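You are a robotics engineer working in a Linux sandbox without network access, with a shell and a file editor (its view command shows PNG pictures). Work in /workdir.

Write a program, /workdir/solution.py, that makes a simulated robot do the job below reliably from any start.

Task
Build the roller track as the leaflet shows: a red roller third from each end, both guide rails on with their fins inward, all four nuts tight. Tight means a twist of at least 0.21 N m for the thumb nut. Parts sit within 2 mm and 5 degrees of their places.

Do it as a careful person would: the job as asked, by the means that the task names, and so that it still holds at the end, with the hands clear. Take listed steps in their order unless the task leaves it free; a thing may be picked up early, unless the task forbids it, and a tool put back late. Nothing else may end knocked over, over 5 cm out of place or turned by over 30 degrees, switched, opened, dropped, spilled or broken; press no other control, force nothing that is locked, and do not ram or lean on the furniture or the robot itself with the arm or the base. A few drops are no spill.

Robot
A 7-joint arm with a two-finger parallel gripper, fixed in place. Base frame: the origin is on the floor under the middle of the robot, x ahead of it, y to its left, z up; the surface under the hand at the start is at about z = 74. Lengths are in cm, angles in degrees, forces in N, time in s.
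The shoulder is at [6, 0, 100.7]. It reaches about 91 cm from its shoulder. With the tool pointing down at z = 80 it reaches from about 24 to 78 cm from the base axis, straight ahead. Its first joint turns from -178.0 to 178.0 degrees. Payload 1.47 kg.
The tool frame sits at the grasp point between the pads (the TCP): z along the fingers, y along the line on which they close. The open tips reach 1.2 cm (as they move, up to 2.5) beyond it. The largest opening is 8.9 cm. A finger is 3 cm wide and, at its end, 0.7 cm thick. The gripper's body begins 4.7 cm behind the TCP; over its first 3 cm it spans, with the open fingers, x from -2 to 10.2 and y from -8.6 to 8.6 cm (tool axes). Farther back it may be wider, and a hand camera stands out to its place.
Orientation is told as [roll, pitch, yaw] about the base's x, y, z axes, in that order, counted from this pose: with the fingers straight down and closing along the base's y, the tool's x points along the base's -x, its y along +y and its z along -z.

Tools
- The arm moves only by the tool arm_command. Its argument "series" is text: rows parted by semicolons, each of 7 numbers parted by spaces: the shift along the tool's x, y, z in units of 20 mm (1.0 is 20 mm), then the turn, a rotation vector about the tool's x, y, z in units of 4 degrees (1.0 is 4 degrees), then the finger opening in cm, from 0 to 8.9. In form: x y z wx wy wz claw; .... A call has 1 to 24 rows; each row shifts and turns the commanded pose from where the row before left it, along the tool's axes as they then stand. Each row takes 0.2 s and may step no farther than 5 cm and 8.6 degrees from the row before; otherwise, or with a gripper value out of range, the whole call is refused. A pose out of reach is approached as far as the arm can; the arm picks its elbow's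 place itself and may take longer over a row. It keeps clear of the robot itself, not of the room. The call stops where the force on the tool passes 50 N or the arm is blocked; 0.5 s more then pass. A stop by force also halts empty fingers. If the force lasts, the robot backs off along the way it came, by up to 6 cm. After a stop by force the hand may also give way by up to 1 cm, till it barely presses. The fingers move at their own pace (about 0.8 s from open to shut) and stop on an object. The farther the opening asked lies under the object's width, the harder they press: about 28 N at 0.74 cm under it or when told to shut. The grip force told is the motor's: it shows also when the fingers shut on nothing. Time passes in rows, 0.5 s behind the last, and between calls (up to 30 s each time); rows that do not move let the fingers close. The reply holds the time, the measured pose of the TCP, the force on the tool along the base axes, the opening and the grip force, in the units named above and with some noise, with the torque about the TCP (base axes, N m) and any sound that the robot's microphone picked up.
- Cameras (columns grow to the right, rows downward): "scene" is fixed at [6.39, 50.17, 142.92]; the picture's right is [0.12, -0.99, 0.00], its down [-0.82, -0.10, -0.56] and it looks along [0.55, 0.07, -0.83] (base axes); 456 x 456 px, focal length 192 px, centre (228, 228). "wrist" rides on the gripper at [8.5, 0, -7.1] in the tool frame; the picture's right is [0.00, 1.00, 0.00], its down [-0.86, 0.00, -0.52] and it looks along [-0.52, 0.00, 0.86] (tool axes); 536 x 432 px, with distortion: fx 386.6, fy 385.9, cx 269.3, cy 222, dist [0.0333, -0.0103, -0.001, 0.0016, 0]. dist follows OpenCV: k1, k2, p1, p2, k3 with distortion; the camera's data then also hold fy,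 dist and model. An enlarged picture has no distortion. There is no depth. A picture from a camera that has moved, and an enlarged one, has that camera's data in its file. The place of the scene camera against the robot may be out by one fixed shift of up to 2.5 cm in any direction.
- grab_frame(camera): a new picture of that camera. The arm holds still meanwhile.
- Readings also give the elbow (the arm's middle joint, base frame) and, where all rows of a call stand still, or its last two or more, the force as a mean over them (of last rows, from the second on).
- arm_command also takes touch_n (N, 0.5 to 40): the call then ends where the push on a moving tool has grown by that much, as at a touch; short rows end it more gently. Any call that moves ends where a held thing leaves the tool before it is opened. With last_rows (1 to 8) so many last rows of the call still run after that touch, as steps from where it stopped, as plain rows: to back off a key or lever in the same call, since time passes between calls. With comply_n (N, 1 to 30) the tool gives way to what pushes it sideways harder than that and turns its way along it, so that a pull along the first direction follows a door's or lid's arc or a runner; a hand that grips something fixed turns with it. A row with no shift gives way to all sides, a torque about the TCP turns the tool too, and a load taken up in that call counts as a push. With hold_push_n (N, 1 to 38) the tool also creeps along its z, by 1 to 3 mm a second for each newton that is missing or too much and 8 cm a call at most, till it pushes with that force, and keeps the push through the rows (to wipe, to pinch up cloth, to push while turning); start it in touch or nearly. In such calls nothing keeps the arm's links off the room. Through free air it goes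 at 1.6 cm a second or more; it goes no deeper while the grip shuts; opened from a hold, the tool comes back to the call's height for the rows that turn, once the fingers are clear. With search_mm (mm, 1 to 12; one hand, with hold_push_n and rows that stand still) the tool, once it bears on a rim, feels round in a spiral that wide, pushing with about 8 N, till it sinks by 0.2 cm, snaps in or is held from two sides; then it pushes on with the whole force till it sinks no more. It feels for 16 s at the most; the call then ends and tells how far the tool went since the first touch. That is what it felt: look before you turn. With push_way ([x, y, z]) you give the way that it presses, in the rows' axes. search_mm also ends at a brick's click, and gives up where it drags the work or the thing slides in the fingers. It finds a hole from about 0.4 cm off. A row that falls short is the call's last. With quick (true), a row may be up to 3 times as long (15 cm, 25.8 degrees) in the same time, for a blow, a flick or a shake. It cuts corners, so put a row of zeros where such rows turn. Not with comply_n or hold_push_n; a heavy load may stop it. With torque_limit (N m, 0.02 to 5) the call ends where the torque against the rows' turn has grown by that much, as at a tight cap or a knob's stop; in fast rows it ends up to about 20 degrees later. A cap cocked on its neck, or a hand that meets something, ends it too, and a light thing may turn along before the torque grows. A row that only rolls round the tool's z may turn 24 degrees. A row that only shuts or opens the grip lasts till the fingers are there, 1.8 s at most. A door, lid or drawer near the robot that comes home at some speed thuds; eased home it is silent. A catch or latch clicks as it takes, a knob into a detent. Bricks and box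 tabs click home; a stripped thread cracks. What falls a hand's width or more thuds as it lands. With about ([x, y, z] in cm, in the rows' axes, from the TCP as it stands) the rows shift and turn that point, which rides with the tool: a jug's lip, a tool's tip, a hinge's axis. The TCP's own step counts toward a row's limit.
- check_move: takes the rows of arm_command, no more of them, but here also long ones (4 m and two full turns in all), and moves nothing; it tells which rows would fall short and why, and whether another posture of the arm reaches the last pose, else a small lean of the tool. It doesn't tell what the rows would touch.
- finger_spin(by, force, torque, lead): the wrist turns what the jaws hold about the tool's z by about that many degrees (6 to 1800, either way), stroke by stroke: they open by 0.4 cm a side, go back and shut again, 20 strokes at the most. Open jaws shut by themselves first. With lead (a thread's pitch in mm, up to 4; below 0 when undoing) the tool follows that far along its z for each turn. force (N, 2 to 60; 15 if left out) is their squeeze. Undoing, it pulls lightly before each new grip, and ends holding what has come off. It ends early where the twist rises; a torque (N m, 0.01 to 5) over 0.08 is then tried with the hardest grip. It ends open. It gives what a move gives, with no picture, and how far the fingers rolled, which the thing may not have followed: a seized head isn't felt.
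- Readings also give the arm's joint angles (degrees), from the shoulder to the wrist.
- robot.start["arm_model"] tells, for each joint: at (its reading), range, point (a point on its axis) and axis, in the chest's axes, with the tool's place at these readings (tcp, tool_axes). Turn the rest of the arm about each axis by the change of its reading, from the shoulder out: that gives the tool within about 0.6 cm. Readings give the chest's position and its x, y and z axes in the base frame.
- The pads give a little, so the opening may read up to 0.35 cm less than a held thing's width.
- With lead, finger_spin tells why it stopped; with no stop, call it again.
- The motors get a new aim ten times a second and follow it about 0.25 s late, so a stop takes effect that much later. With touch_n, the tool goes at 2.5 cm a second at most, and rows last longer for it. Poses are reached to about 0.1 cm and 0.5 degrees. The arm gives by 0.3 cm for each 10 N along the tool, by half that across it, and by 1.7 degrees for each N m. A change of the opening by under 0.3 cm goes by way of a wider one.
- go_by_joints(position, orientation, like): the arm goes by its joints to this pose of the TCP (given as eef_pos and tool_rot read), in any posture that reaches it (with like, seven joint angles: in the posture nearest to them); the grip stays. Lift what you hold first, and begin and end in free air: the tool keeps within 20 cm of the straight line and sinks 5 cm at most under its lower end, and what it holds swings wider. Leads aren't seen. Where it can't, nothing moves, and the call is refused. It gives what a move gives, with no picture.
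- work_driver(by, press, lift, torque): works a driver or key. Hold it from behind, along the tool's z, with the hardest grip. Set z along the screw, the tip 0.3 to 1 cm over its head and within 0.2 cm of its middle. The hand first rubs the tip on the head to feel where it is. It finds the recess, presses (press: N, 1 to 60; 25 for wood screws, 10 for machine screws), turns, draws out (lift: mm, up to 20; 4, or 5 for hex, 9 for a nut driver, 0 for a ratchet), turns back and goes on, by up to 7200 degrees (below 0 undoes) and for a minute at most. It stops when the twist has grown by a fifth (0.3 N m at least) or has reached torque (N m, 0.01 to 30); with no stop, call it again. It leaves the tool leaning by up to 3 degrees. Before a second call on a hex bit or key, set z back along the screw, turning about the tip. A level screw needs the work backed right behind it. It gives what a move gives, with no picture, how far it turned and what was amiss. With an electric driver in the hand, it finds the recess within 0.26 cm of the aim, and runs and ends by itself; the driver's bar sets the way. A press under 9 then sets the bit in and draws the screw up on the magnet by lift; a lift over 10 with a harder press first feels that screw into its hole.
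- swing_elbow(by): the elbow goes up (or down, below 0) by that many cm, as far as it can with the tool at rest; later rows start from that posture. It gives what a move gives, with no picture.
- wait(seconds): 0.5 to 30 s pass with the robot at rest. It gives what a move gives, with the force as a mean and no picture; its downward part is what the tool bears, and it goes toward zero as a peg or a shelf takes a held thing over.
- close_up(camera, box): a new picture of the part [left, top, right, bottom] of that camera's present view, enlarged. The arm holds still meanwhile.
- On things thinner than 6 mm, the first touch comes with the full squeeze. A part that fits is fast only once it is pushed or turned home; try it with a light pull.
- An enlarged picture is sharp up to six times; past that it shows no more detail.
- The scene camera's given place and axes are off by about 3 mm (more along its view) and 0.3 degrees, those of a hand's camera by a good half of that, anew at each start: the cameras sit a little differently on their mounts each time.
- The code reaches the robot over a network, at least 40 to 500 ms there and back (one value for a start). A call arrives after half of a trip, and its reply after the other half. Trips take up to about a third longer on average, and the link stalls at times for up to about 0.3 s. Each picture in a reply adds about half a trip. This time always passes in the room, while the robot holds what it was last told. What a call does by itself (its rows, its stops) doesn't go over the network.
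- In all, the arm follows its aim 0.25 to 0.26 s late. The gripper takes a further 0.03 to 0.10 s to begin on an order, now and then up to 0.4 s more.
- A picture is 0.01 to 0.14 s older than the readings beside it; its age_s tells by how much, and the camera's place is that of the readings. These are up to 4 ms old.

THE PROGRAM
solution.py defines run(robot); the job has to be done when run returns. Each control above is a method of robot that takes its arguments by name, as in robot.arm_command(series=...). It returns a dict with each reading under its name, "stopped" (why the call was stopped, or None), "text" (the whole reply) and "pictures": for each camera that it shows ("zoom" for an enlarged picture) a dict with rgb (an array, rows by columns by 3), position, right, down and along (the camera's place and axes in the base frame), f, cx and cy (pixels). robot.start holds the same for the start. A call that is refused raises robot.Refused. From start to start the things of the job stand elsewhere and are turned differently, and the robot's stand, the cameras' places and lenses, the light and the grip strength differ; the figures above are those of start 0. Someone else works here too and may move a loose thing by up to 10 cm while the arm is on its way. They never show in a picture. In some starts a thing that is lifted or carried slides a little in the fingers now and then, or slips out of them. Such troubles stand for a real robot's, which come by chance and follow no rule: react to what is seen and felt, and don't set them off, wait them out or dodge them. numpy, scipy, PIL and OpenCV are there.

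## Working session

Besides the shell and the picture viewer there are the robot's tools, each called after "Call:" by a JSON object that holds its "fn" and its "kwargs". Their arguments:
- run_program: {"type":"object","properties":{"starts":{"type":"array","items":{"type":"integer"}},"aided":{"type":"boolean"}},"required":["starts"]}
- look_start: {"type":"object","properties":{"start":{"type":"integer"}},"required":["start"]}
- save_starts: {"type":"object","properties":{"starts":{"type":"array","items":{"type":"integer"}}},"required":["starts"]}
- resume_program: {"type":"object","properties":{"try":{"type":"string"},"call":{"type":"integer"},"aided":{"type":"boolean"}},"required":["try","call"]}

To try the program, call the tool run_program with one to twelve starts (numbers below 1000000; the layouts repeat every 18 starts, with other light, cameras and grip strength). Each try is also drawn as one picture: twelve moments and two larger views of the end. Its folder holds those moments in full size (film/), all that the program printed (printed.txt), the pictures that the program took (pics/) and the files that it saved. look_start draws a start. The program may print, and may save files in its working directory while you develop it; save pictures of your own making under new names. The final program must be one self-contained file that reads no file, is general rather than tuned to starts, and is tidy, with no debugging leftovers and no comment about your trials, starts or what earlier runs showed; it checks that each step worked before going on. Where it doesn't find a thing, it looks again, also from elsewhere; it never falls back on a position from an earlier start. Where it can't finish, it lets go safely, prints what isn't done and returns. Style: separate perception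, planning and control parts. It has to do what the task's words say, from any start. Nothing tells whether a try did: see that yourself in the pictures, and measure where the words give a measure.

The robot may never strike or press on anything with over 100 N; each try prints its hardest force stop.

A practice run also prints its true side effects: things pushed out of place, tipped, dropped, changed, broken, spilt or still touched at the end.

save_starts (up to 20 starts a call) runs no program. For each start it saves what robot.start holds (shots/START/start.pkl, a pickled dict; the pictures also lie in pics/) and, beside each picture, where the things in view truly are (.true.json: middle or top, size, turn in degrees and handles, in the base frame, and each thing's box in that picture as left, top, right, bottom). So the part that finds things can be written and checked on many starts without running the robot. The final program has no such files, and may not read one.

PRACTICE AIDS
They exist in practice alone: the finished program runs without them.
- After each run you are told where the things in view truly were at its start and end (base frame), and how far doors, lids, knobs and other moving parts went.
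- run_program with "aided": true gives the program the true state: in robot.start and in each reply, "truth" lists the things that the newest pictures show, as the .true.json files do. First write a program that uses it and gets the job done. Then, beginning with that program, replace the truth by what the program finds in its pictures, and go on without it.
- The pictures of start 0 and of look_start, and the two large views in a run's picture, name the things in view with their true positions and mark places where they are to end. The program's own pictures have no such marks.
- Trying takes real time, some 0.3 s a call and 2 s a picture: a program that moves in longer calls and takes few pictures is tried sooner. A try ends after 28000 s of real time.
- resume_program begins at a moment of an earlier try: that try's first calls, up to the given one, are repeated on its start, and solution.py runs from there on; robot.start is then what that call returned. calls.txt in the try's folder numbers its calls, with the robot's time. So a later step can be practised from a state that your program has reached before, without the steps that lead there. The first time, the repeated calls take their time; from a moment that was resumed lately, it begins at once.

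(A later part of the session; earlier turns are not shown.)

```bash
cd /workdir/dev; cat src/p3_plan.py
```

```text
# =============================================================================
# Planning
# =============================================================================

SHOULDER = np.array([6.0, 0.0, 100.7])
WRIST_BACK, WRIST_ASIDE = 24.7, 7.6        # from the TCP to the wrist's middle joint
UPPER_ARM, FOREARM, FOREARM_KINK = 29.8, 35.1, 12.75
SAFE_HEIGHT = 10.5                 # of the TCP above the bench, at which the fingers clear all the work
CLUTTER_HEIGHT = 2.4               # of rests and loose parts
LEANS = range(-20, 61, 5)          # of the hand at the bench; beyond these the camera or the wrist would touch
MOST_TWIST = 135                   # of the hand against the arm

FLOOR_GAP = 0.25                   # fingertips above what lies under them
FIN_GRIP_X = 8.0                   # near enough to the rail's end for the camera to see the hole
RIGHTING_LEANS = (48, 41, 34)      # of the hand that lets go of a fallen rail, which then tips onto its plate

Grasp = namedtuple("Grasp", "tool opening cost release", defaults=[None])
Grasp.__doc__ = "How to take a part; `release` is the hand's lean to put it down with, if it cannot go on to its place."
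Drag = namedtuple("Drag", "tool shift")


def places(frame):
    """The places to fill, stage by stage, in the leaflet's order."""
    def slots(kind, indices):
        return [Place(kind, frame @ flat_pose(SLOT_X[i], 0, SEAT_Z, 90), f"{kind.name} in slot {i + 1}") for i in indices]

    sides = {"near": -1, "far": 1}
    black = sorted(set(range(len(SLOT_X))) - set(RED_SLOTS), key=lambda i: abs(SLOT_X[i]))
    return [slots(RED_ROLLER, RED_SLOTS), slots(BLACK_ROLLER, black),
            [Place(RAIL, frame @ flat_pose(0, side * STUD_Y, FRAME_TOP, 90 + 90 * side), f"{name} guide rail")
             for name, side in sides.items()],
            [Place(NUT, frame @ flat_pose(end * STUD_X, side * STUD_Y, FRAME_TOP + RAIL_THICKNESS, 0), f"{name} {hand} nut")
             for name, side in sides.items() for hand, end in (("left", -1), ("right", 1))]]


# ---- What the arm can do -----------------------------------------------------

def hand_rotation(camera_heading, lean=0.0):
    """The hand with its camera on the side of that heading, and its fingers leaning out towards it."""
    return turn("z", camera_heading + 180) @ turn("y", lean) @ HAND_DOWN


def bearing(point):
    return heading(point[:2] - SHOULDER[:2])


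def lean_of(tool):
    return 180 - tilt(tool)


def twist(tool):
    """How far the camera's side of the hand is turned from pointing away from the robot."""
    return wrap(heading(tool[:3, 0]) - bearing(tool[:3, 3]))


def strain(tool):
    """A cost for the arm's posture: high with the wrist straight, infinite out of reach or with the wrist too low."""
    along = tool[:3, 2]
    wrist = tool[:3, 3] - WRIST_BACK * along - SHOULDER
    aside = wrist - along * (wrist @ along)
    wrist = wrist - WRIST_ASIDE * aside / np.linalg.norm(aside)
    stretch = np.linalg.norm(wrist)
    hanging = lean_of(tool) > 52 and abs(twist(tool)) < 28 and tool[2, 3] < BENCH_Z + SAFE_HEIGHT
    if not 14 < stretch < 63.3 or abs(twist(tool)) > MOST_TWIST or hanging:
        return np.inf
    droop = np.degrees(np.arccos((FOREARM ** 2 + stretch ** 2 - UPPER_ARM ** 2) / (2 * FOREARM * stretch))
                       - np.arcsin(wrist[2] / stretch)) + FOREARM_KINK
    forearm = turn("z", heading(wrist)) @ turn("y", droop)[:, 0]
    bend = np.degrees(np.arccos(np.clip(forearm @ along, -1, 1)))
    return max(0, 20 - bend) / 20 + (twist(tool) / 180) ** 2 + max(0, lean_of(tool) - 45) * max(0, 65 - abs(twist(tool))) / 400


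def upright_posture(azimuth):
    return [azimuth, -20, 0, 120, 0, 50, 0]


def filled_box(solid, step):
    low, high = solid.min(axis=0), solid.max(axis=0)
    return box(*(np.linspace(a, b, int(np.ceil((b - a) / step)) + 1) for a, b in zip(low, high)))


@lru_cache(maxsize=None)
def hand_points(gap):
    """Points that fill the fingers, and points that fill the rest of the hand with its camera."""
    half = max(5.5, 4.15 + gap / 2)
    body = [box((-2, 2), (-half, half), (-4.7, -8)), box((-2, 10.2), (-5, 5), (-4.7, -12)),
            box((-4.5, 4.5), (-6, 6), (-8, -26))]
    return (np.vstack([filled_box(solid, 0.5) for solid in finger_solids(gap)]),
            np.vstack([filled_box(solid, 2.0) for solid in body]))


def room(points, blocks):
    """The least distance between the points and the blocks."""
    middle = points.mean(axis=0)
    radius = np.linalg.norm(points - middle, axis=1).max()
    return min([block.distance(points).min() for block in blocks if block.distance(middle) < radius + 3], default=3.0)


def hand_room(tool, gap, blocks):
    fingers, body = (apply(tool, points) for points in hand_points(gap))
    return min(room(fingers, blocks), room(body, blocks) - 0.8)


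def turning(start, goal):
    """How far the hand turns round the upright between two poses, by the way that does not wind up the wrist."""
    return twist(goal) - twist(start) + bearing(goal[:3, 3]) - bearing(start[:3, 3])


def route(start, goal, gap, scene):
    """Poses that lead to the goal above the work, clear of the leaflet, and without winding up the wrist."""
    safe = scene.bench + SAFE_HEIGHT
    first, last = (raised(end, max(0, safe - end[2, 3])) for end in (start, goal))
    shares = np.linspace(0, 1, 9)[1:-1]
    clearances = [hand_room(between(first, last, share), gap, scene.board()) for share in shares]
    ends = min(hand_room(end, gap, scene.board()) for end in (first, last))
    if abs(turning(start, goal)) < 150 and min(clearances) > min(ends - 0.2, 1.5):
        return [first, last, goal]
    above = np.r_[scene.frame[:2, 3], max(first[2, 3], last[2, 3])]
    return [first, pose(above, hand_rotation(bearing(above) + (twist(start) + twist(goal)) / 2)), last, goal]


def level_path(start, goal, corners):
    """Poses, a short step apart, that lead by way of the corners from one pose to above the other."""
    spots = np.array([start[:3, 3], *corners, goal[:3, 3]])
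    runs = np.cumsum(np.r_[0, np.linalg.norm(np.diff(spots[:, :2], axis=0), axis=1) + 1e-6])
    spin = turning(start, goal)
    unturned = swung(goal, -spin)
    angle = abs(spin) + np.linalg.norm(rotation_vector(start[:3, :3].T @ unturned[:3, :3]))
    return [pose([np.interp(share * runs[-1], runs, spots[:, axis]) for axis in (0, 1)] + [start[2, 3]],
                 swung(between(start, unturned, share), share * spin)[:3, :3])
            for share in np.linspace(0, 1, int(max(runs[-1] / 2, angle / 5)) + 2)]


def carrying_route(start, goal, kind, held, scene):
    """Poses that take a part to above the goal, low over what lies under it, and a nut round the rollers."""
    corners = apply(scene.frame, box((-19, 19), (-11.5, 11.5), (0,)))
    detours = [[], [scene.frame[:3, 3]], [apply(scene.frame, (0, -9, 0))]]
    if kind is NUT:
        detours += [[corner] for corner in corners] + list(permutations(corners, 2))
    load = apply(held, filled_box(np.vstack(kind.solids + kind.covers), 1.0))

    def board_room(tool):
        tool = raised(tool, 3)
        return min(hand_room(tool, kind.width, scene.board()), room(apply(tool, load), scene.board()))

    def cost(path):
        exposure = sum(scene.over_frame(tool[:3, 3]) for tool in path) if kind is NUT else 0
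        return len(path) + 3 * exposure + 1000 * max(0, needed - min(map(board_room, path[1::2])))

    needed = min(1.7, board_room(start), board_room(goal)) - 0.4
    path = min((level_path(start, goal, detour) for detour in detours), key=cost)
    points = np.vstack([load, *(filled_box(solid, 1.0) for solid in finger_solids(kind.width)), hand_points(kind.width)[1]])
    blocks, lifts = scene.work(), []
    for tool in path:
        placed = apply(tool, points)
        placed = placed[placed[:, 2] < placed[:, 2].min() + 6]
        tops = np.max([block.top_near(placed, 1.5) for block in blocks], axis=0).clip(scene.bench + CLUTTER_HEIGHT)
        lifts.append(np.max(tops + kind.headroom - placed[:, 2]))
    path = [raised(tool, max(lifts[max(0, index - 1):index + 2])) for index, tool in enumerate(path)]
    return path[:1] + path


# ---- Where to look from ------------------------------------------------------

def camera_aimed_at(point, distance, rotation, mount):
    """The tool pose that puts the point in the middle of the picture."""
    return pose(point - rotation @ apply(mount, (0, 0, distance)), rotation)


def survey_pose(azimuth, radius=47, lean=38):
    return pose(SHOULDER + turn("z", azimuth) @ (radius, 0, 12), hand_rotation(azimuth, lean))


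def viewpoint(point, distance, mount, scene, lean=22, swing=0):
    """A pose that shows the point from about that distance, lean and side, as the arm and the leaflet allow."""
    def cost(option):
        tool, other_lean = option
        return strain(tool) + abs(other_lean - lean) / 60 + max(0, 2 - hand_room(tool, OPEN, scene.board()))

    options = [(camera_aimed_at(point, distance, hand_rotation(bearing(point) + swing, other), mount), other)
               for other in range(-8, 65, 6)]
    return min(options, key=cost)[0]


def side_viewpoints(part, mount, scene):
    """Two poses that show a part closely from sides as far apart as the arm and the leaflet allow."""
    middle, tools = apply(part.pose, part.kind.centre), []
    for side in (-1, 1):
        options = (camera_aimed_at(middle, 0.7 * part.kind.viewing_distance, hand_rotation(bearing(middle) + side * swing, lean), mount)
                   for lean, swing in product((0, 20, 40, 55), (80, 55, 30)))
        tools += [tool for tool in options if strain(tool) < np.inf and hand_room(tool, OPEN, scene.obstacles()) > 1][:1]
    return tools


def margin_viewpoints(frame, mount):
    """Poses that show the bench behind the frame and in front of it."""
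    return [camera_aimed_at(apply(frame, (0, y, 0)), 38, hand_rotation(heading(frame[:3, 1]), lean), mount)
            for y, lean in ((12, 30), (-8, 15))]


def frame_viewpoints(frame, mount):
    """Poses that show the frame from sides far enough apart to tell the error of the camera's mount."""
    ahead = heading(frame[:3, 1])
    return [camera_aimed_at(apply(frame, (x, y, FRAME_TOP)), distance, hand_rotation(ahead + swing, lean), mount)
            for x, y, swing, lean, distance in ((0, 3, 0, 25, 32), (0, 3, 80, 0, 28), (-11, 3, 0, 0, 18),
                                                (11, 3, 0, 0, 18), (0, 3, -80, 0, 28))]


def inspection_viewpoints(frame, mount):
    """Poses that show what lies on the frame: from above, from both ends and from behind."""
    ahead = heading(frame[:3, 1])
    return [camera_aimed_at(apply(frame, (x, y, FRAME_TOP)), distance, hand_rotation(ahead + swing, lean), mount)
            for x, y, swing, lean, distance in ((0, -1.5, 0, 25, 36), (-2, 0, 80, 0, 34), (0, -3, 0, -8, 27),
                                                (2, 0, -80, 0, 34))]


def lookouts(frame):
    """Poses that show the bench round the frame: first the likely places, then nearer and wider ones."""
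    middle = bearing(frame[:3, 3])
    return ([survey_pose(middle + swing) for swing in (0, 34, -34)]
            + [survey_pose(middle + swing, 42, 5) for swing in (-40, 0, 40)]
            + [survey_pose(middle + swing, 58, 30) for swing in (45, 15, -15, -45)])


def overview(frame, mount):
    """A pose that shows all the places."""
    return camera_aimed_at(apply(frame, (0, -1.5, FRAME_TOP)), 36, hand_rotation(heading(frame[:3, 1]), 25), mount)


def mismatch(part, place):
    """How far the part would have to be turned round the upright."""
    return abs(wrap(heading(part.pose[:3, 0]) - heading(place.pose[:3, 0])))


def troubles(part, failed):
    """How many of the failed tool poses were at this part."""
    return sum(part.kind.blocks(part.pose)[0].distance(tool[:3, 3]) < 2.5 for tool in failed)


def choose_part(place, scene, failed):
    """A part that lies on the work, or else one that suits the place, is surely seen and has given no trouble."""
    def cost(part):
        if part.kind is NUT:
            effort = spacing(part.pose, place.pose)
        elif part.kind is RAIL:
            effort = mismatch(part, place) / 6 + 60 * (tilt(part.pose) > 35) - 25 * (part.pose[2, 3] - scene.bench)
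        else:
            ends = apply(inverse(scene.frame), [part.pose[:3, 3], place.pose[:3, 3]])[:, 0]
            effort = spacing(part.pose, scene.frame) + 30 * (ends.prod() < 0)
        effort -= 100 * scene.over_frame(part.pose[:3, 3])
        return effort + (40 if part.kind is RAIL else 100) * (1 - part.sureness) + 20 * troubles(part, failed)

    return min(scene.loose(place.kind), key=cost, default=None)


# ---- How to take hold --------------------------------------------------------

def above_floor(tool, gap, floor):
    """The pose, raised if need be till its fingers end at the height `floor`."""
    return raised(tool, max(0, floor - apply(tool, finger_corners(gap))[:, 2].min()))


def finger_corners(gap):
    return np.vstack(finger_solids(gap))


def at_tip(point, rotation, x=0.0):
    """The tool pose that brings the end of the shut fingers, `x` off their middle, to the point."""
    return pose(point - rotation @ (x, 0, TIP), rotation)


def along_part(part, end):
    """The hand upright over the part, with its camera towards that end."""
    return part.pose[:3, :3] @ hand_rotation(90 - 90 * end)


def roller_grasps(part, scene):
    for end, shift, lean, opening, depth in product((1, -1), (0, 1.5, -1.5, 3, -3), (0, 15, 30), (2.4, 1.9), (0.6, 0.3, 0.15)):
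        rotation = along_part(part, end) @ turn("y", lean)
        tool = at_tip(apply(part.pose, (end * shift, 0, -depth)), rotation)
        cost = abs(shift) / 2 + lean / 10 + (2.4 - opening) + 5 * (0.6 - depth)
        yield Grasp(above_floor(tool, opening, scene.bench + 0.15), opening, cost)


def rail_grasps(part, scene):
    return chain(fin_grasps(part) if tilt(part.pose) < 60 else (), plate_grasps(part) if tilt(part.pose) > 35 else ())


def fin_grasps(part):
    for end, lean, play in product((1, -1), (0, 6, -6, 12, -12, 18, -18), (0.6, 0.3)):
        opening = FIN_THICKNESS + 2 * play + round(1.6 * abs(np.sin(np.radians(lean))), 1)
        spot = apply(part.pose, (end * FIN_GRIP_X, FIN_Y, RAIL_THICKNESS + FLOOR_GAP))
        tool = at_tip(spot, along_part(part, end) @ turn("x", lean))
        yield Grasp(above_floor(tool, opening, spot[2]), opening, abs(lean) / 6 + 0.6 - play)


def plate_grasps(part):
    """A rail that has fallen over is taken by the upper edge of its plate; on the fin's side only its ends are bare."""
    up = np.sign(part.pose[2, 1])
    edge, runs = (RAIL_FRONT, (-13.4, 13.4)) if up > 0 else (RAIL_BACK, (0, -6, 6, -13.4, 13.4))
    for run, end, lean, play in product(runs, (1, -1), range(-42, 43, 6), (0.5, 0.3)):
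        rotation = part.pose[:3, :3] @ turn("x", -90 * up) @ hand_rotation(90 - 90 * end) @ turn("x", lean)
        tool = at_tip(apply(part.pose, (run, edge - up * 0.65, RAIL_THICKNESS / 2)) + 0.65 * rotation[:, 2], rotation)
        opening = RAIL_THICKNESS + 2 * play + round(1.3 * abs(np.sin(np.radians(lean))), 1)
        cost = 6 + abs(run) / 10 + (lean / 20) ** 2 + (lean_of(tool) / 25) ** 2 + 0.5 - play
        yield Grasp(above_floor(tool, opening, RAIL.underside(part.pose) + FLOOR_GAP), opening, cost, RIGHTING_LEANS[0])


@lru_cache(maxsize=None)
def nut_pinch(*states):
    """Where in the tool's axes to have a nut's head, and how far inside the pads that is.

    The states are pairs of the hand's lean and the nut's slant, at which the fingers must clear what the nut rests on.
    """
    xs, depths = np.linspace(-FINGER_HALF_WIDTH, FINGER_HALF_WIDTH, 61), []
    for lean, slant in states:
        height = -NUT.underside(NUT.centred(np.zeros(3), turn("y", slant))) - (FLOOR_GAP if slant == lean == 0 else 0.16)
        corner = (FINGER_HALF_WIDTH + np.sign(lean) * xs) * abs(np.sin(np.radians(lean)))
        depths.append((height - corner) / np.cos(np.radians(lean)))
    depths = np.min(depths, axis=0)
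    holds = np.minimum(depths, FINGER_HALF_WIDTH - np.abs(xs))
    best = np.argmax(holds - 0.01 * np.abs(xs))
    return np.array([xs[best], 0, TIP - depths[best]]), holds[best]


def nut_moves(slant, sense):
    """Leans at which to take and to release a nut, with the slant that this leaves and a cost.

    Leaning the hand farther out turns the nut towards upright if `sense` is 1, and away from it if that is -1.  An
    upside-down nut goes on its edge first.  A nut that is let go nearly upright or on edge falls the rest of the way.
    """
    for lean, (goal, slack) in product(LEANS, ((0, 20), (90, 10), (180, 0))):
        release = int(np.clip(lean + sense * (slant - goal), LEANS[0], LEANS[-1]))
        left = slant - sense * (release - lean)
        if goal < slant + 45 and abs(left - goal) <= slack:
            yield lean, release, left, 3 + goal / 6 + (abs(lean) + abs(release)) / 16 + abs(left - goal) / 8


def nut_grasps(part, scene):
    middle, slant = apply(part.pose, NUT_HEAD), int(round(tilt(part.pose)))
    if slant % 180:
        ways = [(heading(part.pose[:3, 2]), 1), (heading(part.pose[:3, 2]) + 180, -1)]
    else:
        ways = [(bearing(middle) + swing, -1) for swing in range(-120, 121, 10)]
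    for way, sense in ways:
        for lean, release, left, cost in nut_moves(slant, sense):
            head, hold = nut_pinch((lean, slant), (release, left))
            rotation = hand_rotation(way, lean)
            if slant == lean == 0:
                cost, release = 0, None
            for play in (0.55, 0.3) * int(hold > 0.1):
                yield Grasp(pose(middle - rotation @ head, rotation), 2 * (NUT_RADIUS + play),
                            cost + (0.55 - play) + 4 * max(0, 0.5 - hold), release)


GRASPS = {RED_ROLLER: roller_grasps, BLACK_ROLLER: roller_grasps, RAIL: rail_grasps, NUT: nut_grasps}


def hover(tool, scene):
    return raised(tool, max(6.0, scene.bench + SAFE_HEIGHT - tool[2, 3]))


def bench_room(tool, gap, bare, scene):
    """The room on the bench round the part of the fingers that is as low as loose things are."""
    fingers = apply(tool, hand_points(gap)[0])
    return bare(fingers[fingers[:, 2] < max(scene.bench + 2, fingers[:, 2].min() + 0.1)]).min()


def choose_grasp(part, scene, blocks, bare=None, failed=(), least=0.1):
    """The easiest grasp with room for the hand, unlike the failed ones.

    `bare` tells the room on the bench.  It can be misled by marks and shadows, so it rules a grasp out only where the
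    part has given trouble.
    """
    best, wary = Grasp(None, None, np.inf), least > 0.1 or troubles(part, failed)
    for grasp in sorted(GRASPS[part.kind](part, scene), key=lambda grasp: grasp.cost):
        if grasp.cost >= best.cost:
            break
        repeats = sum((grasp.tool[:3, 1] @ tool[:3, 1]) ** 2 for tool in failed if spacing(tool, grasp.tool) < 1.2)
        cost = grasp.cost + strain(grasp.tool) + strain(hover(grasp.tool, scene)) + 2 * repeats
        if cost >= best.cost or repeats > 2.5:
            continue
        space = hand_room(grasp.tool, grasp.opening, blocks)
        seen = space if bare is None or space < least else min(space, bench_room(grasp.tool, grasp.opening, bare, scene))
        cost += 3 * max(0, 0.7 - seen)
        if cost < best.cost and (seen if wary else space) >= least:
            best = grasp._replace(cost=cost)
    return best if best.tool is not None else None


def pressing_poses(part):
    """Upright poses in which the shut fingers rest on the part: on an upright rail, behind its fin or beyond it."""
    if part.kind is RAIL and tilt(part.pose) > 35:
        spots = [max(box((x,), (RAIL_BACK, RAIL_FRONT), (0, RAIL_THICKNESS)), key=part.pose[2, :3].dot) for x in (0, -4, 4)]
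    elif part.kind is RAIL:
        spots = [(x, y, RAIL_THICKNESS) for x, y in ((0, -0.68), (-13.2, 0.3), (13.2, 0.3), (-13.2, 0.9), (13.2, 0.9))]
    else:
        spots = [(0, 0, NUT_HEIGHT if part.kind is NUT else ROLLER_RADIUS)]
    for spot, swing in product(spots, range(0, 360, 180 if part.kind is RAIL else 45)):
        yield at_tip(apply(part.pose, spot), hand_rotation(heading(part.pose[:3, 0]) + swing))


def choose_drag(part, scene, failed, bare=None):
    """The shortest slide under the fingertips that takes the part to where it can be grasped."""
    blocks = scene.obstacles(but=part)
    body = filled_box(part.kind.solids[0], 0.7)
    spine = np.linspace(*part.kind.ends[[0, -1]], 12)

    def leeway(step):
        placement = shifted(part.pose, step)
        seen = np.inf if bare is None else bare(apply(placement, spine)).min() - part.kind.half_size[1] / 2
        return min(0.35, room(apply(placement, body), blocks), seen)

    tools = [tool for tool in pressing_poses(part)
             if strain(tool) + strain(hover(tool, scene)) < np.inf and hand_room(tool, 0, blocks) > 0.05]
    tools.sort(key=lambda tool: sum(spacing(tool, other) < 1.5 for other in failed))
    for length, swing in product((1, 1.5, 2, 3, 4, 6, 8, 11), (90, -90, 45, -45, 135, -135, 0, 180)):
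        shift = turn("z", heading(part.pose[:3, 0]) + swing) @ (length, 0, 0)
        steps = [shift * share for share in np.linspace(0, 1, int(length) + 2)]
        moved = part._replace(pose=shifted(part.pose, shift))
        if min(map(leeway, steps)) < leeway(steps[0]) - 0.05 or not choose_grasp(moved, scene, blocks, bare, failed, 0.6):
            continue
        for tool in tools:
            if all(hand_room(stop, 0, blocks) > 0.05 and strain(stop) < np.inf
                   for stop in (shifted(tool, step) for step in steps)):
                return Drag(tool, shift)
    return None if bare is None else choose_drag(part, scene, failed)


def easier(part, grasp, scene, blocks):
    """Whether a nut that has been put down at its pose can be taken upright, or else more easily than by this grasp."""
    middle, slant = apply(part.pose, NUT_HEAD), 90 * round(tilt(part.pose) / 90)
    if slant == 0:
        beyond = middle + turn("z", bearing(middle)) @ (1.0, 0, -1)
        return strain(hover(at_tip(beyond, hand_rotation(bearing(middle))), scene)) < np.inf
    settled = NUT.resting(np.r_[middle[:2], scene.bench], turn("z", heading(part.pose[:3, 2])) @ turn("y", slant))
    following = choose_grasp(part._replace(pose=settled), scene, blocks, least=0.8)
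    return following is not None and following.cost < min(grasp.cost - 2, slant / 6)


def choose_resting_place(part, grasp, scene, bare):
    """The pose in which to put a nut down beside the frame, so that the next grasp is an easier one."""
    blocks, held, options = scene.obstacles(but=part), inverse(grasp.tool) @ part.pose, []
    for x, y in product(range(-18, 19, 3), (-12, 12, 13.5, 15)):
        spot = apply(scene.frame, (x, y, 0))
        space = min(bare(spot[None])[0], room(spot[None] + (0, 0, 0.5), blocks) + 1.5)
        for swing in range(-120, 121, 15) if space > 2.6 else ():
            placement = NUT.resting(spot, hand_rotation(bearing(spot) + swing, grasp.release) @ held[:3, :3])
            tool = placement @ inverse(held)
            cost = strain(tool) + strain(hover(tool, scene)) + max(0, 4.5 - space) + spacing(tool, grasp.tool) / 20
            options.append((cost + (y < 0), placement, tool))
    for cost, placement, tool in sorted(options, key=lambda option: option[0]):
        if cost < np.inf and hand_room(tool, grasp.opening, blocks) > 1 and bench_room(tool, grasp.opening, bare, scene) > 0.7 \
                and easier(part._replace(pose=placement), grasp, scene, blocks):
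            return placement
    return None


def choose_righting_place(part, grasp, scene):
    """The pose in which to stand a fallen rail on the rollers, leaning towards upright, and the way that it will tip."""
    up, blocks = np.sign(part.pose[2, 1]), scene.obstacles(but=part)
    held = squared_up(FALLEN_RAIL, inverse(grasp.tool) @ part.pose)

    def option(yaw, y, lean):
        along = (scene.frame @ flat_pose(0, 0, 0, yaw))[:3, :3]
        placement = RAIL.resting(apply(scene.frame, (0, y, FRAME_TOP)), along @ turn("x", up * (90 - lean)))
        tool = placement @ inverse(held)
        cost = strain(tool) + strain(hover(tool, scene)) + abs(turning(grasp.tool, tool)) / 90 + abs(y) / 4 + up * lean / 10
        return cost if hand_room(raised(tool, 0.15), grasp.opening, blocks) > 0.1 else np.inf, placement, up * along[:, 1]

    options = (option(*choice) for choice in product((0, 180), (0, -2, 2, -3.5, 3.5), RIGHTING_LEANS))
    cost, placement, way = min(options, key=lambda result: result[0])
    return (placement, way) if cost < np.inf else None


# ---- How to put down ---------------------------------------------------------

def on_stud(part, place):
    return part.kind is NUT and tilt(part.pose) < 20 and spacing(part.pose, place.pose) < 0.4


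def placing_pose(place, held, tool):
    """The tool pose that brings a part, held at `held` in the tool's axes, to the place."""
    if place.kind is NUT:
        rotation = hand_rotation(bearing(place.pose[:3, 3]))
        return pose(place.pose[:3, 3] - rotation @ held[:3, 3], rotation)
    options = [place.pose @ flat_pose(0, 0, 0, yaw) @ inverse(held) for yaw in ((0, 180) if place.kind in ROLLERS else (0,))]
    return min(options, key=lambda option: abs(twist(option)) + 0.01 * abs(twist(option) - twist(tool)))
```

```bash
cd /workdir/dev; cat src/p4_control.py; sed -n 1,230p src/p5_job.py
```

```text
# =============================================================================
# Control
# =============================================================================

class Setback(Exception):
    """A step did not work out; another attempt may."""


class Arm:
    """Moves the hand between poses in the base frame and takes pictures."""

    def __init__(self, robot):
        self.robot = robot
        self.opening = OPEN
        self.correction = np.eye(4)
        self._read(robot.start)
        self.aim = self.tool.copy()
        self.mount = inverse(self.tool) @ camera_pose(robot.start["pictures"]["wrist"])

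    def _call(self, name, **arguments):
        try:
            return getattr(self.robot, name)(**arguments)
        except self.robot.Refused as refusal:
            raise Setback(f"the robot refused a move: {refusal}") from None

    def _read(self, reply):
        self.tool = pose(reply["eef_pos"], turn("xyz", reply["tool_rot"]) @ HAND_DOWN)
        self.gap, self.joints = reply["finger_gap"], reply["joint angles"]
        self.stopped = reply["stopped"]

    def _track(self, reply, aim):
        """Keeps the commanded pose, which the robot does not report, in step with the readings."""
        self._read(reply)
        miss = inverse(aim) @ self.tool
        arrived = not self.stopped and np.linalg.norm(miss[:3, 3]) < 0.8 \
            and np.linalg.norm(rotation_vector(miss[:3, :3])) < 2.0
        self.aim = aim if arrived else self.tool.copy()
        return arrived

    def _rows(self, start, goal, step):
        """Rows along the straight line, each with the pose that it leads to."""
        shift = goal[:3, 3] - start[:3, 3]
        spin = rotation_vector(start[:3, :3].T @ goal[:3, :3])
        count = int(np.ceil(max(np.linalg.norm(shift) / step, np.linalg.norm(spin) / 8.0, 1e-6)))
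        rows, here = [], start
        for _ in range(count):
            move = np.r_[here[:3, :3].T @ shift, spin] / count
            here = here @ small_pose(move)
            rows.append((np.r_[move[:3] / 2, move[3:] / 4, self.opening], here))
        return rows

    def move(self, *goals, opening=None, step=4.0, rest=0, **options):
        """Goes straight from goal to goal, then rests for so many rows; tells whether it got there."""
        if opening is not None:
            self.opening = opening
        rows, here = [], self.aim
        for goal in goals:
            rows += self._rows(here, goal, step)
            here = goal
        rows += self._rows(here, here, step) * rest
        for first in range(0, len(rows), 24):
            batch = rows[first:first + 24]
            series = "; ".join(" ".join(f"{number:.5f}" for number in row) for row, _ in batch)
            if not self._track(self._call("arm_command", series=series, **options), batch[-1][1]):
                return False
        return True

    def settle(self, goal, points=((0, 0, 0),), tolerance=0.05):
        """Goes to the goal and corrects the aim till these points of the tool are level with their places."""
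        arrived = self.move(goal, step=2.0, rest=1)
        for attempt in range(8):
            misses = apply(goal, points) - apply(self.tool, points)
            if not arrived or np.linalg.norm(misses[:, :2], axis=1).max() < tolerance * (1 + attempt / 8):
                break
            spin = rotation_vector(self.tool[:3, :3].T @ goal[:3, :3])
            arrived = self.move(shifted(self.aim, 0.6 * (goal[:3, 3] - self.tool[:3, 3]))
                                @ small_pose(np.r_[0, 0, 0, 0.6 * spin * (np.abs(spin) > 0.12)]), rest=1)
        return arrived

    def lower(self, depth, push, step=0.15):
        """Goes down by that much, or till it pushes that hard; tells whether it touched."""
        return not self.move(raised(self.aim, -depth), step=step, touch_n=push)

    def rise(self, height, step=2.0):
        return self.move(raised(self.aim, height), step=step)

    def slide(self, shift, push):
        """Moves along a surface while pressing on it."""
        self.move(shifted(self.aim, shift), step=0.25, hold_push_n=push)
        self.aim = self.tool.copy()

    def feel_in(self):
        """Feels round for the hole, pressing down; tells whether the load sank into it."""
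        self.move(self.aim, rest=1, hold_push_n=8, search_mm=5)
        self.aim = self.tool.copy()
        return "sank" in (self.stopped or "")

    def grip(self, opening):
        self.move(self.aim, opening=opening)

    def wait(self, seconds=0.5):
        self._read(self._call("wait", seconds=seconds))

    def holds(self, kind):
        return self.opening == 0 and abs(self.gap - kind.width) < 0.3

    def screw(self, torque, by=1800):
        """Turns what is between the fingers for a while; tells how far."""
        reply = self._call("finger_spin", by=by, torque=torque, lead=np.copysign(THREAD_PITCH_MM, by))
        self._read(reply)
        self.aim, self.opening = self.tool.copy(), max(self.gap, 2 * NUT_RADIUS + 0.8)
        return reply.get("fingers rolled", 0)

    def swing(self, goal):
        """Goes to the goal by the joints, with the elbow up."""
        angles = Rotation.from_matrix(goal[:3, :3] @ HAND_DOWN).as_euler("xyz", degrees=True)
        posture = upright_posture(bearing(goal[:3, 3]))
        try:
            reply = self._call("go_by_joints", position=goal[:3, 3].tolist(), orientation=angles.tolist(), like=posture)
        except Setback:
            return self.move(goal)
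        return self._track(reply, goal)

    def look(self):
        picture = self._call("grab_frame", camera="wrist")["pictures"]["wrist"]
        return View(picture, camera_pose(picture) @ self.correction, self.tool, self.gap)


# =============================================================================
# The job
# =============================================================================

ATTEMPTS = 8                       # for each place
TORQUES = (0.3, 0.3, 0.3, 0.26, 0.23)      # N m, by spell of turning; the last ones suit a grip that slips early


class Job:
    """Fills the places one by one, checking each step by sight or touch."""

    def __init__(self, robot):
        self.arm = Arm(robot)
        self.scene, self.stages = None, []
        self.load = None           # the part in the hand, where it was taken from
        self.held = None           # its pose in the tool's axes
        self.failed = []           # grasps that did not work
        self.troubled = False      # whether something may have fallen onto the frame

    def build(self):
        self.locate_frame()
        self.survey()
        for stage in self.stages:
            for _ in range(3):
                while self.vacancies(stage):
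                    self.fill(self.vacancies(stage))
                self.review(stage)
                if not self.vacancies(stage):
                    break
            else:
                raise Setback("parts do not stay in their places")
        self.review(self.all_places())

    def all_places(self):
        return [place for stage in self.stages for place in stage]

    def vacancies(self, among):
        return [place for place in among if not self.scene.has(place)]

    def fill(self, vacant):
        """Fills the first of these places; a rail goes to the side that it suits."""
        place = vacant[0]
        for attempt in range(ATTEMPTS):
            try:
                REC.note('=====', place.name, attempt)  #DEV
                if attempt:
                    self.take_in(self.look_at(place))
                self.fetch(place)
                if place.kind is RAIL:
                    place = min(vacant, key=lambda side: mismatch(self.load, side))
                if place.kind is NUT:
                    self.seat_nut(place)
                else:
                    self.seat(place)
                self.confirm(place)
                return
            except Setback as setback:
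                print(f"{place.name}: {setback}")
                REC.note('SETBACK', str(setback))  #DEV
                self.troubled = True
                self.clear_hand()
        raise Setback(f"gave up on the {place.name}")

    # ---- Moving and looking

    def go(self, goal, opening):
        """Tells whether the empty hand got to the goal."""
        return self.arm.move(*route(self.arm.aim, goal, self.arm.gap, self.scene), opening=opening, rest=2)

    def travel(self, goal, opening):
        if not self.go(goal, opening):
            raise Setback("the hand did not get where it was sent")

    def raise_elbow(self):
        """Brings the elbow back up if it has wandered to one side, or the forearm back if it has rolled over."""
        if abs(self.arm.joints[2]) > 40 or abs(self.arm.joints[4]) > 100:
            above = overview(self.scene.frame, self.arm.mount)
            self.arm.move(*route(self.arm.aim, above, self.arm.gap, self.scene))
            self.arm.swing(above)

    def look(self, goal=None):
        if goal is not None:
            self.travel(goal, OPEN)
        view = self.arm.look()
        view.screens = self.scene.screens()
        return view

    def look_at(self, thing):
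        kind = thing.kind
        return self.look(viewpoint(apply(thing.pose, kind.centre), kind.viewing_distance, self.arm.mount, self.scene))

    def take_in(self, view):
        """Updates the scene with what the view shows of the parts that are still needed."""
        self.scene.update(view, dict.fromkeys(place.kind for place in self.vacancies(self.all_places())))

    def locate_frame(self):
        """Sweeps the bench till the frame is in view, then measures it and the camera's mount from several sides."""
        arm, start = self.arm, bearing(self.arm.tool[:3, 3])
        for azimuth in sorted(range(-90, 121, 30), key=lambda azimuth: abs(azimuth - start)):
            arm.swing(survey_pose(azimuth))
            arm.wait()
            frame = find_frame(arm.look())
            if frame is None:
                continue
            self.scene, views = Scene(frame), []
            for tool in frame_viewpoints(frame, arm.mount):
                self.go(tool, OPEN)
                views.append(arm.look())
            frame, correction, fit = measure_frame(views, frame)
            REC.note('frame', frame[:3, 3], heading(frame[:, 0]), correction[:3, 3], rotation_vector(correction[:3, :3]), fit.support)  #DEV
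            if fit.support > 0.82:
                self.scene, self.stages, arm.correction = Scene(frame), places(frame), correction
                _pk.dump((frame, correction), open('cal.pkl', 'wb'))  #DEV
                return
        raise Setback("the frame is not to be seen")

    def survey(self):
        frame = self.scene.frame
        views = [self.look(tool) for tool in lookouts(frame)[:3]]
        self.scene.leaflet = find_leaflet(views, frame)
        if self.scene.leaflet is None and self.go(survey_pose(bearing(frame[:3, 3]), lean=50), OPEN):
            self.scene.leaflet = find_leaflet([self.look()] + views, frame)
        for view in views:
            view.screens = self.scene.screens()
            self.take_in(view)
        REC.note('leaflet', None if self.scene.leaflet is None else self.scene.leaflet[:3, 3], [(p.kind.name, p.pose[:3, 3].round(1).tolist(), round(float(p.sureness), 2)) for p in self.scene.parts])  #DEV

    def review(self, among):
        """Looks these places over, and counts as vacant those whose part is not seen there."""
        view = self.look(overview(self.scene.frame, self.arm.mount))
        for place in among:
            if not self.in_place(place, view):
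                self.scene.vacate(place)

    def in_place(self, place, view):
        """Whether the view, or failing that a second one with it, shows the part in place; a rail takes two."""
        if place.kind is not RAIL and seen_in_place(place, [view]):
            return True
        return seen_in_place(place, [view, self.look_at(place)])

    def find(self, place):
        """A loose part for the place, with a fresh close view of it."""
        elsewhere = iter(lookouts(self.scene.frame) + [overview(self.scene.frame, self.arm.mount)])
        for _ in range(40):
            hint = choose_part(place, self.scene, self.failed)
            if hint is None:
                lookout = next(elsewhere, None)
                if lookout is None:
                    break
                if self.go(lookout, OPEN):
                    self.take_in(self.look())
                continue
            self.scene.forget(hint)
            view, known = self.look_at(hint), list(self.scene.parts)
            self.take_in(view)
            fresh = [part for part in self.scene.loose(place.kind) if not any(part is old for old in known)]
            REC.note('hint', hint.pose[:3, 3], float(hint.sureness), [(p.pose[:3, 3].round(1).tolist(), round(float(p.sureness), 2)) for p in fresh])  #DEV
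            part = min(fresh, key=lambda part: spacing(part.pose, hint.pose), default=None)
            if part is not None and spacing(part.pose, hint.pose) < 1.5:
                if part.sureness > 0.55:
                    return part, view
                self.scene.forget(part)
        raise Setback(f"no loose {place.kind.name} is to be seen")

    def find_fallen(self, kind):
        """A roller that lies on the frame since a setback, if there is one, and a view of it."""
        if not (self.troubled and kind in ROLLERS):
            return None, None
        views = [self.look() for tool in inspection_viewpoints(self.scene.frame, self.arm.mount) if self.go(tool, OPEN)]
        part = fallen_roller(kind, views, self.scene) if len(views) > 2 else None
        self.troubled = part is not None
        if part is None:
            return None, None
        for other in self.scene.loose(kind):
            if self.scene.over_frame(other.pose[:3, 3]):
                self.scene.forget(other)
        return part, views[0]

    def measure(self, part, view):
        """The part as further views show it, from more sides if it lies oddly; None if it is no longer there."""
        grasp, views = self.plan_grasp(part, view), [view]
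        if grasp is not None:
            views.append(self.look(hover(grasp.tool, self.scene)))
        placement, plain = refit(part, views, self.scene.bench)
        if not plain:
            views += [self.look(tool) for tool in side_viewpoints(part, self.arm.mount, self.scene)]
            placement, _ = refit(part, views, self.scene.bench, [placement])
        part = self.scene.replace(part, placement)
        if still_there(part, views[-1]):
            return part
        REC.note('moved')  #DEV
        self.scene.forget(part)
        self.take_in(views[-1])
        return None

    # ---- Taking hold

    def fetch(self, place):
        """Ends with a part for the place in the hand, or with a nut that already sits on the place's stud."""
        for _ in range(7):
            self.raise_elbow()
            part, view = self.find_fallen(place.kind)
            if part is None:
                part, view = self.find(place)
                part = self.measure(part, view)
            if part is None:
                continue
            if on_stud(part, place):
                return self.scene.forget(part)
            grasp = self.plan_grasp(part, view)
            if grasp is None:
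                self.drag(part, view)
            elif grasp.release is None:
                return self.pick(part, grasp)
            elif part.kind is NUT:
                self.reposition(part, grasp, view)
            else:
                self.right_rail(part, grasp)
        raise Setback("could not get hold of the part")

    def bench_round(self, part, view):
        bench = self.scene.bench
        return free_bench(view, part, bench) if part.kind.underside(part.pose) < bench + 0.3 else None

    def plan_grasp(self, part, view):
        return choose_grasp(part, self.scene, self.scene.obstacles(but=part), self.bench_round(part, view), self.failed)

    def pick(self, part, grasp):
```

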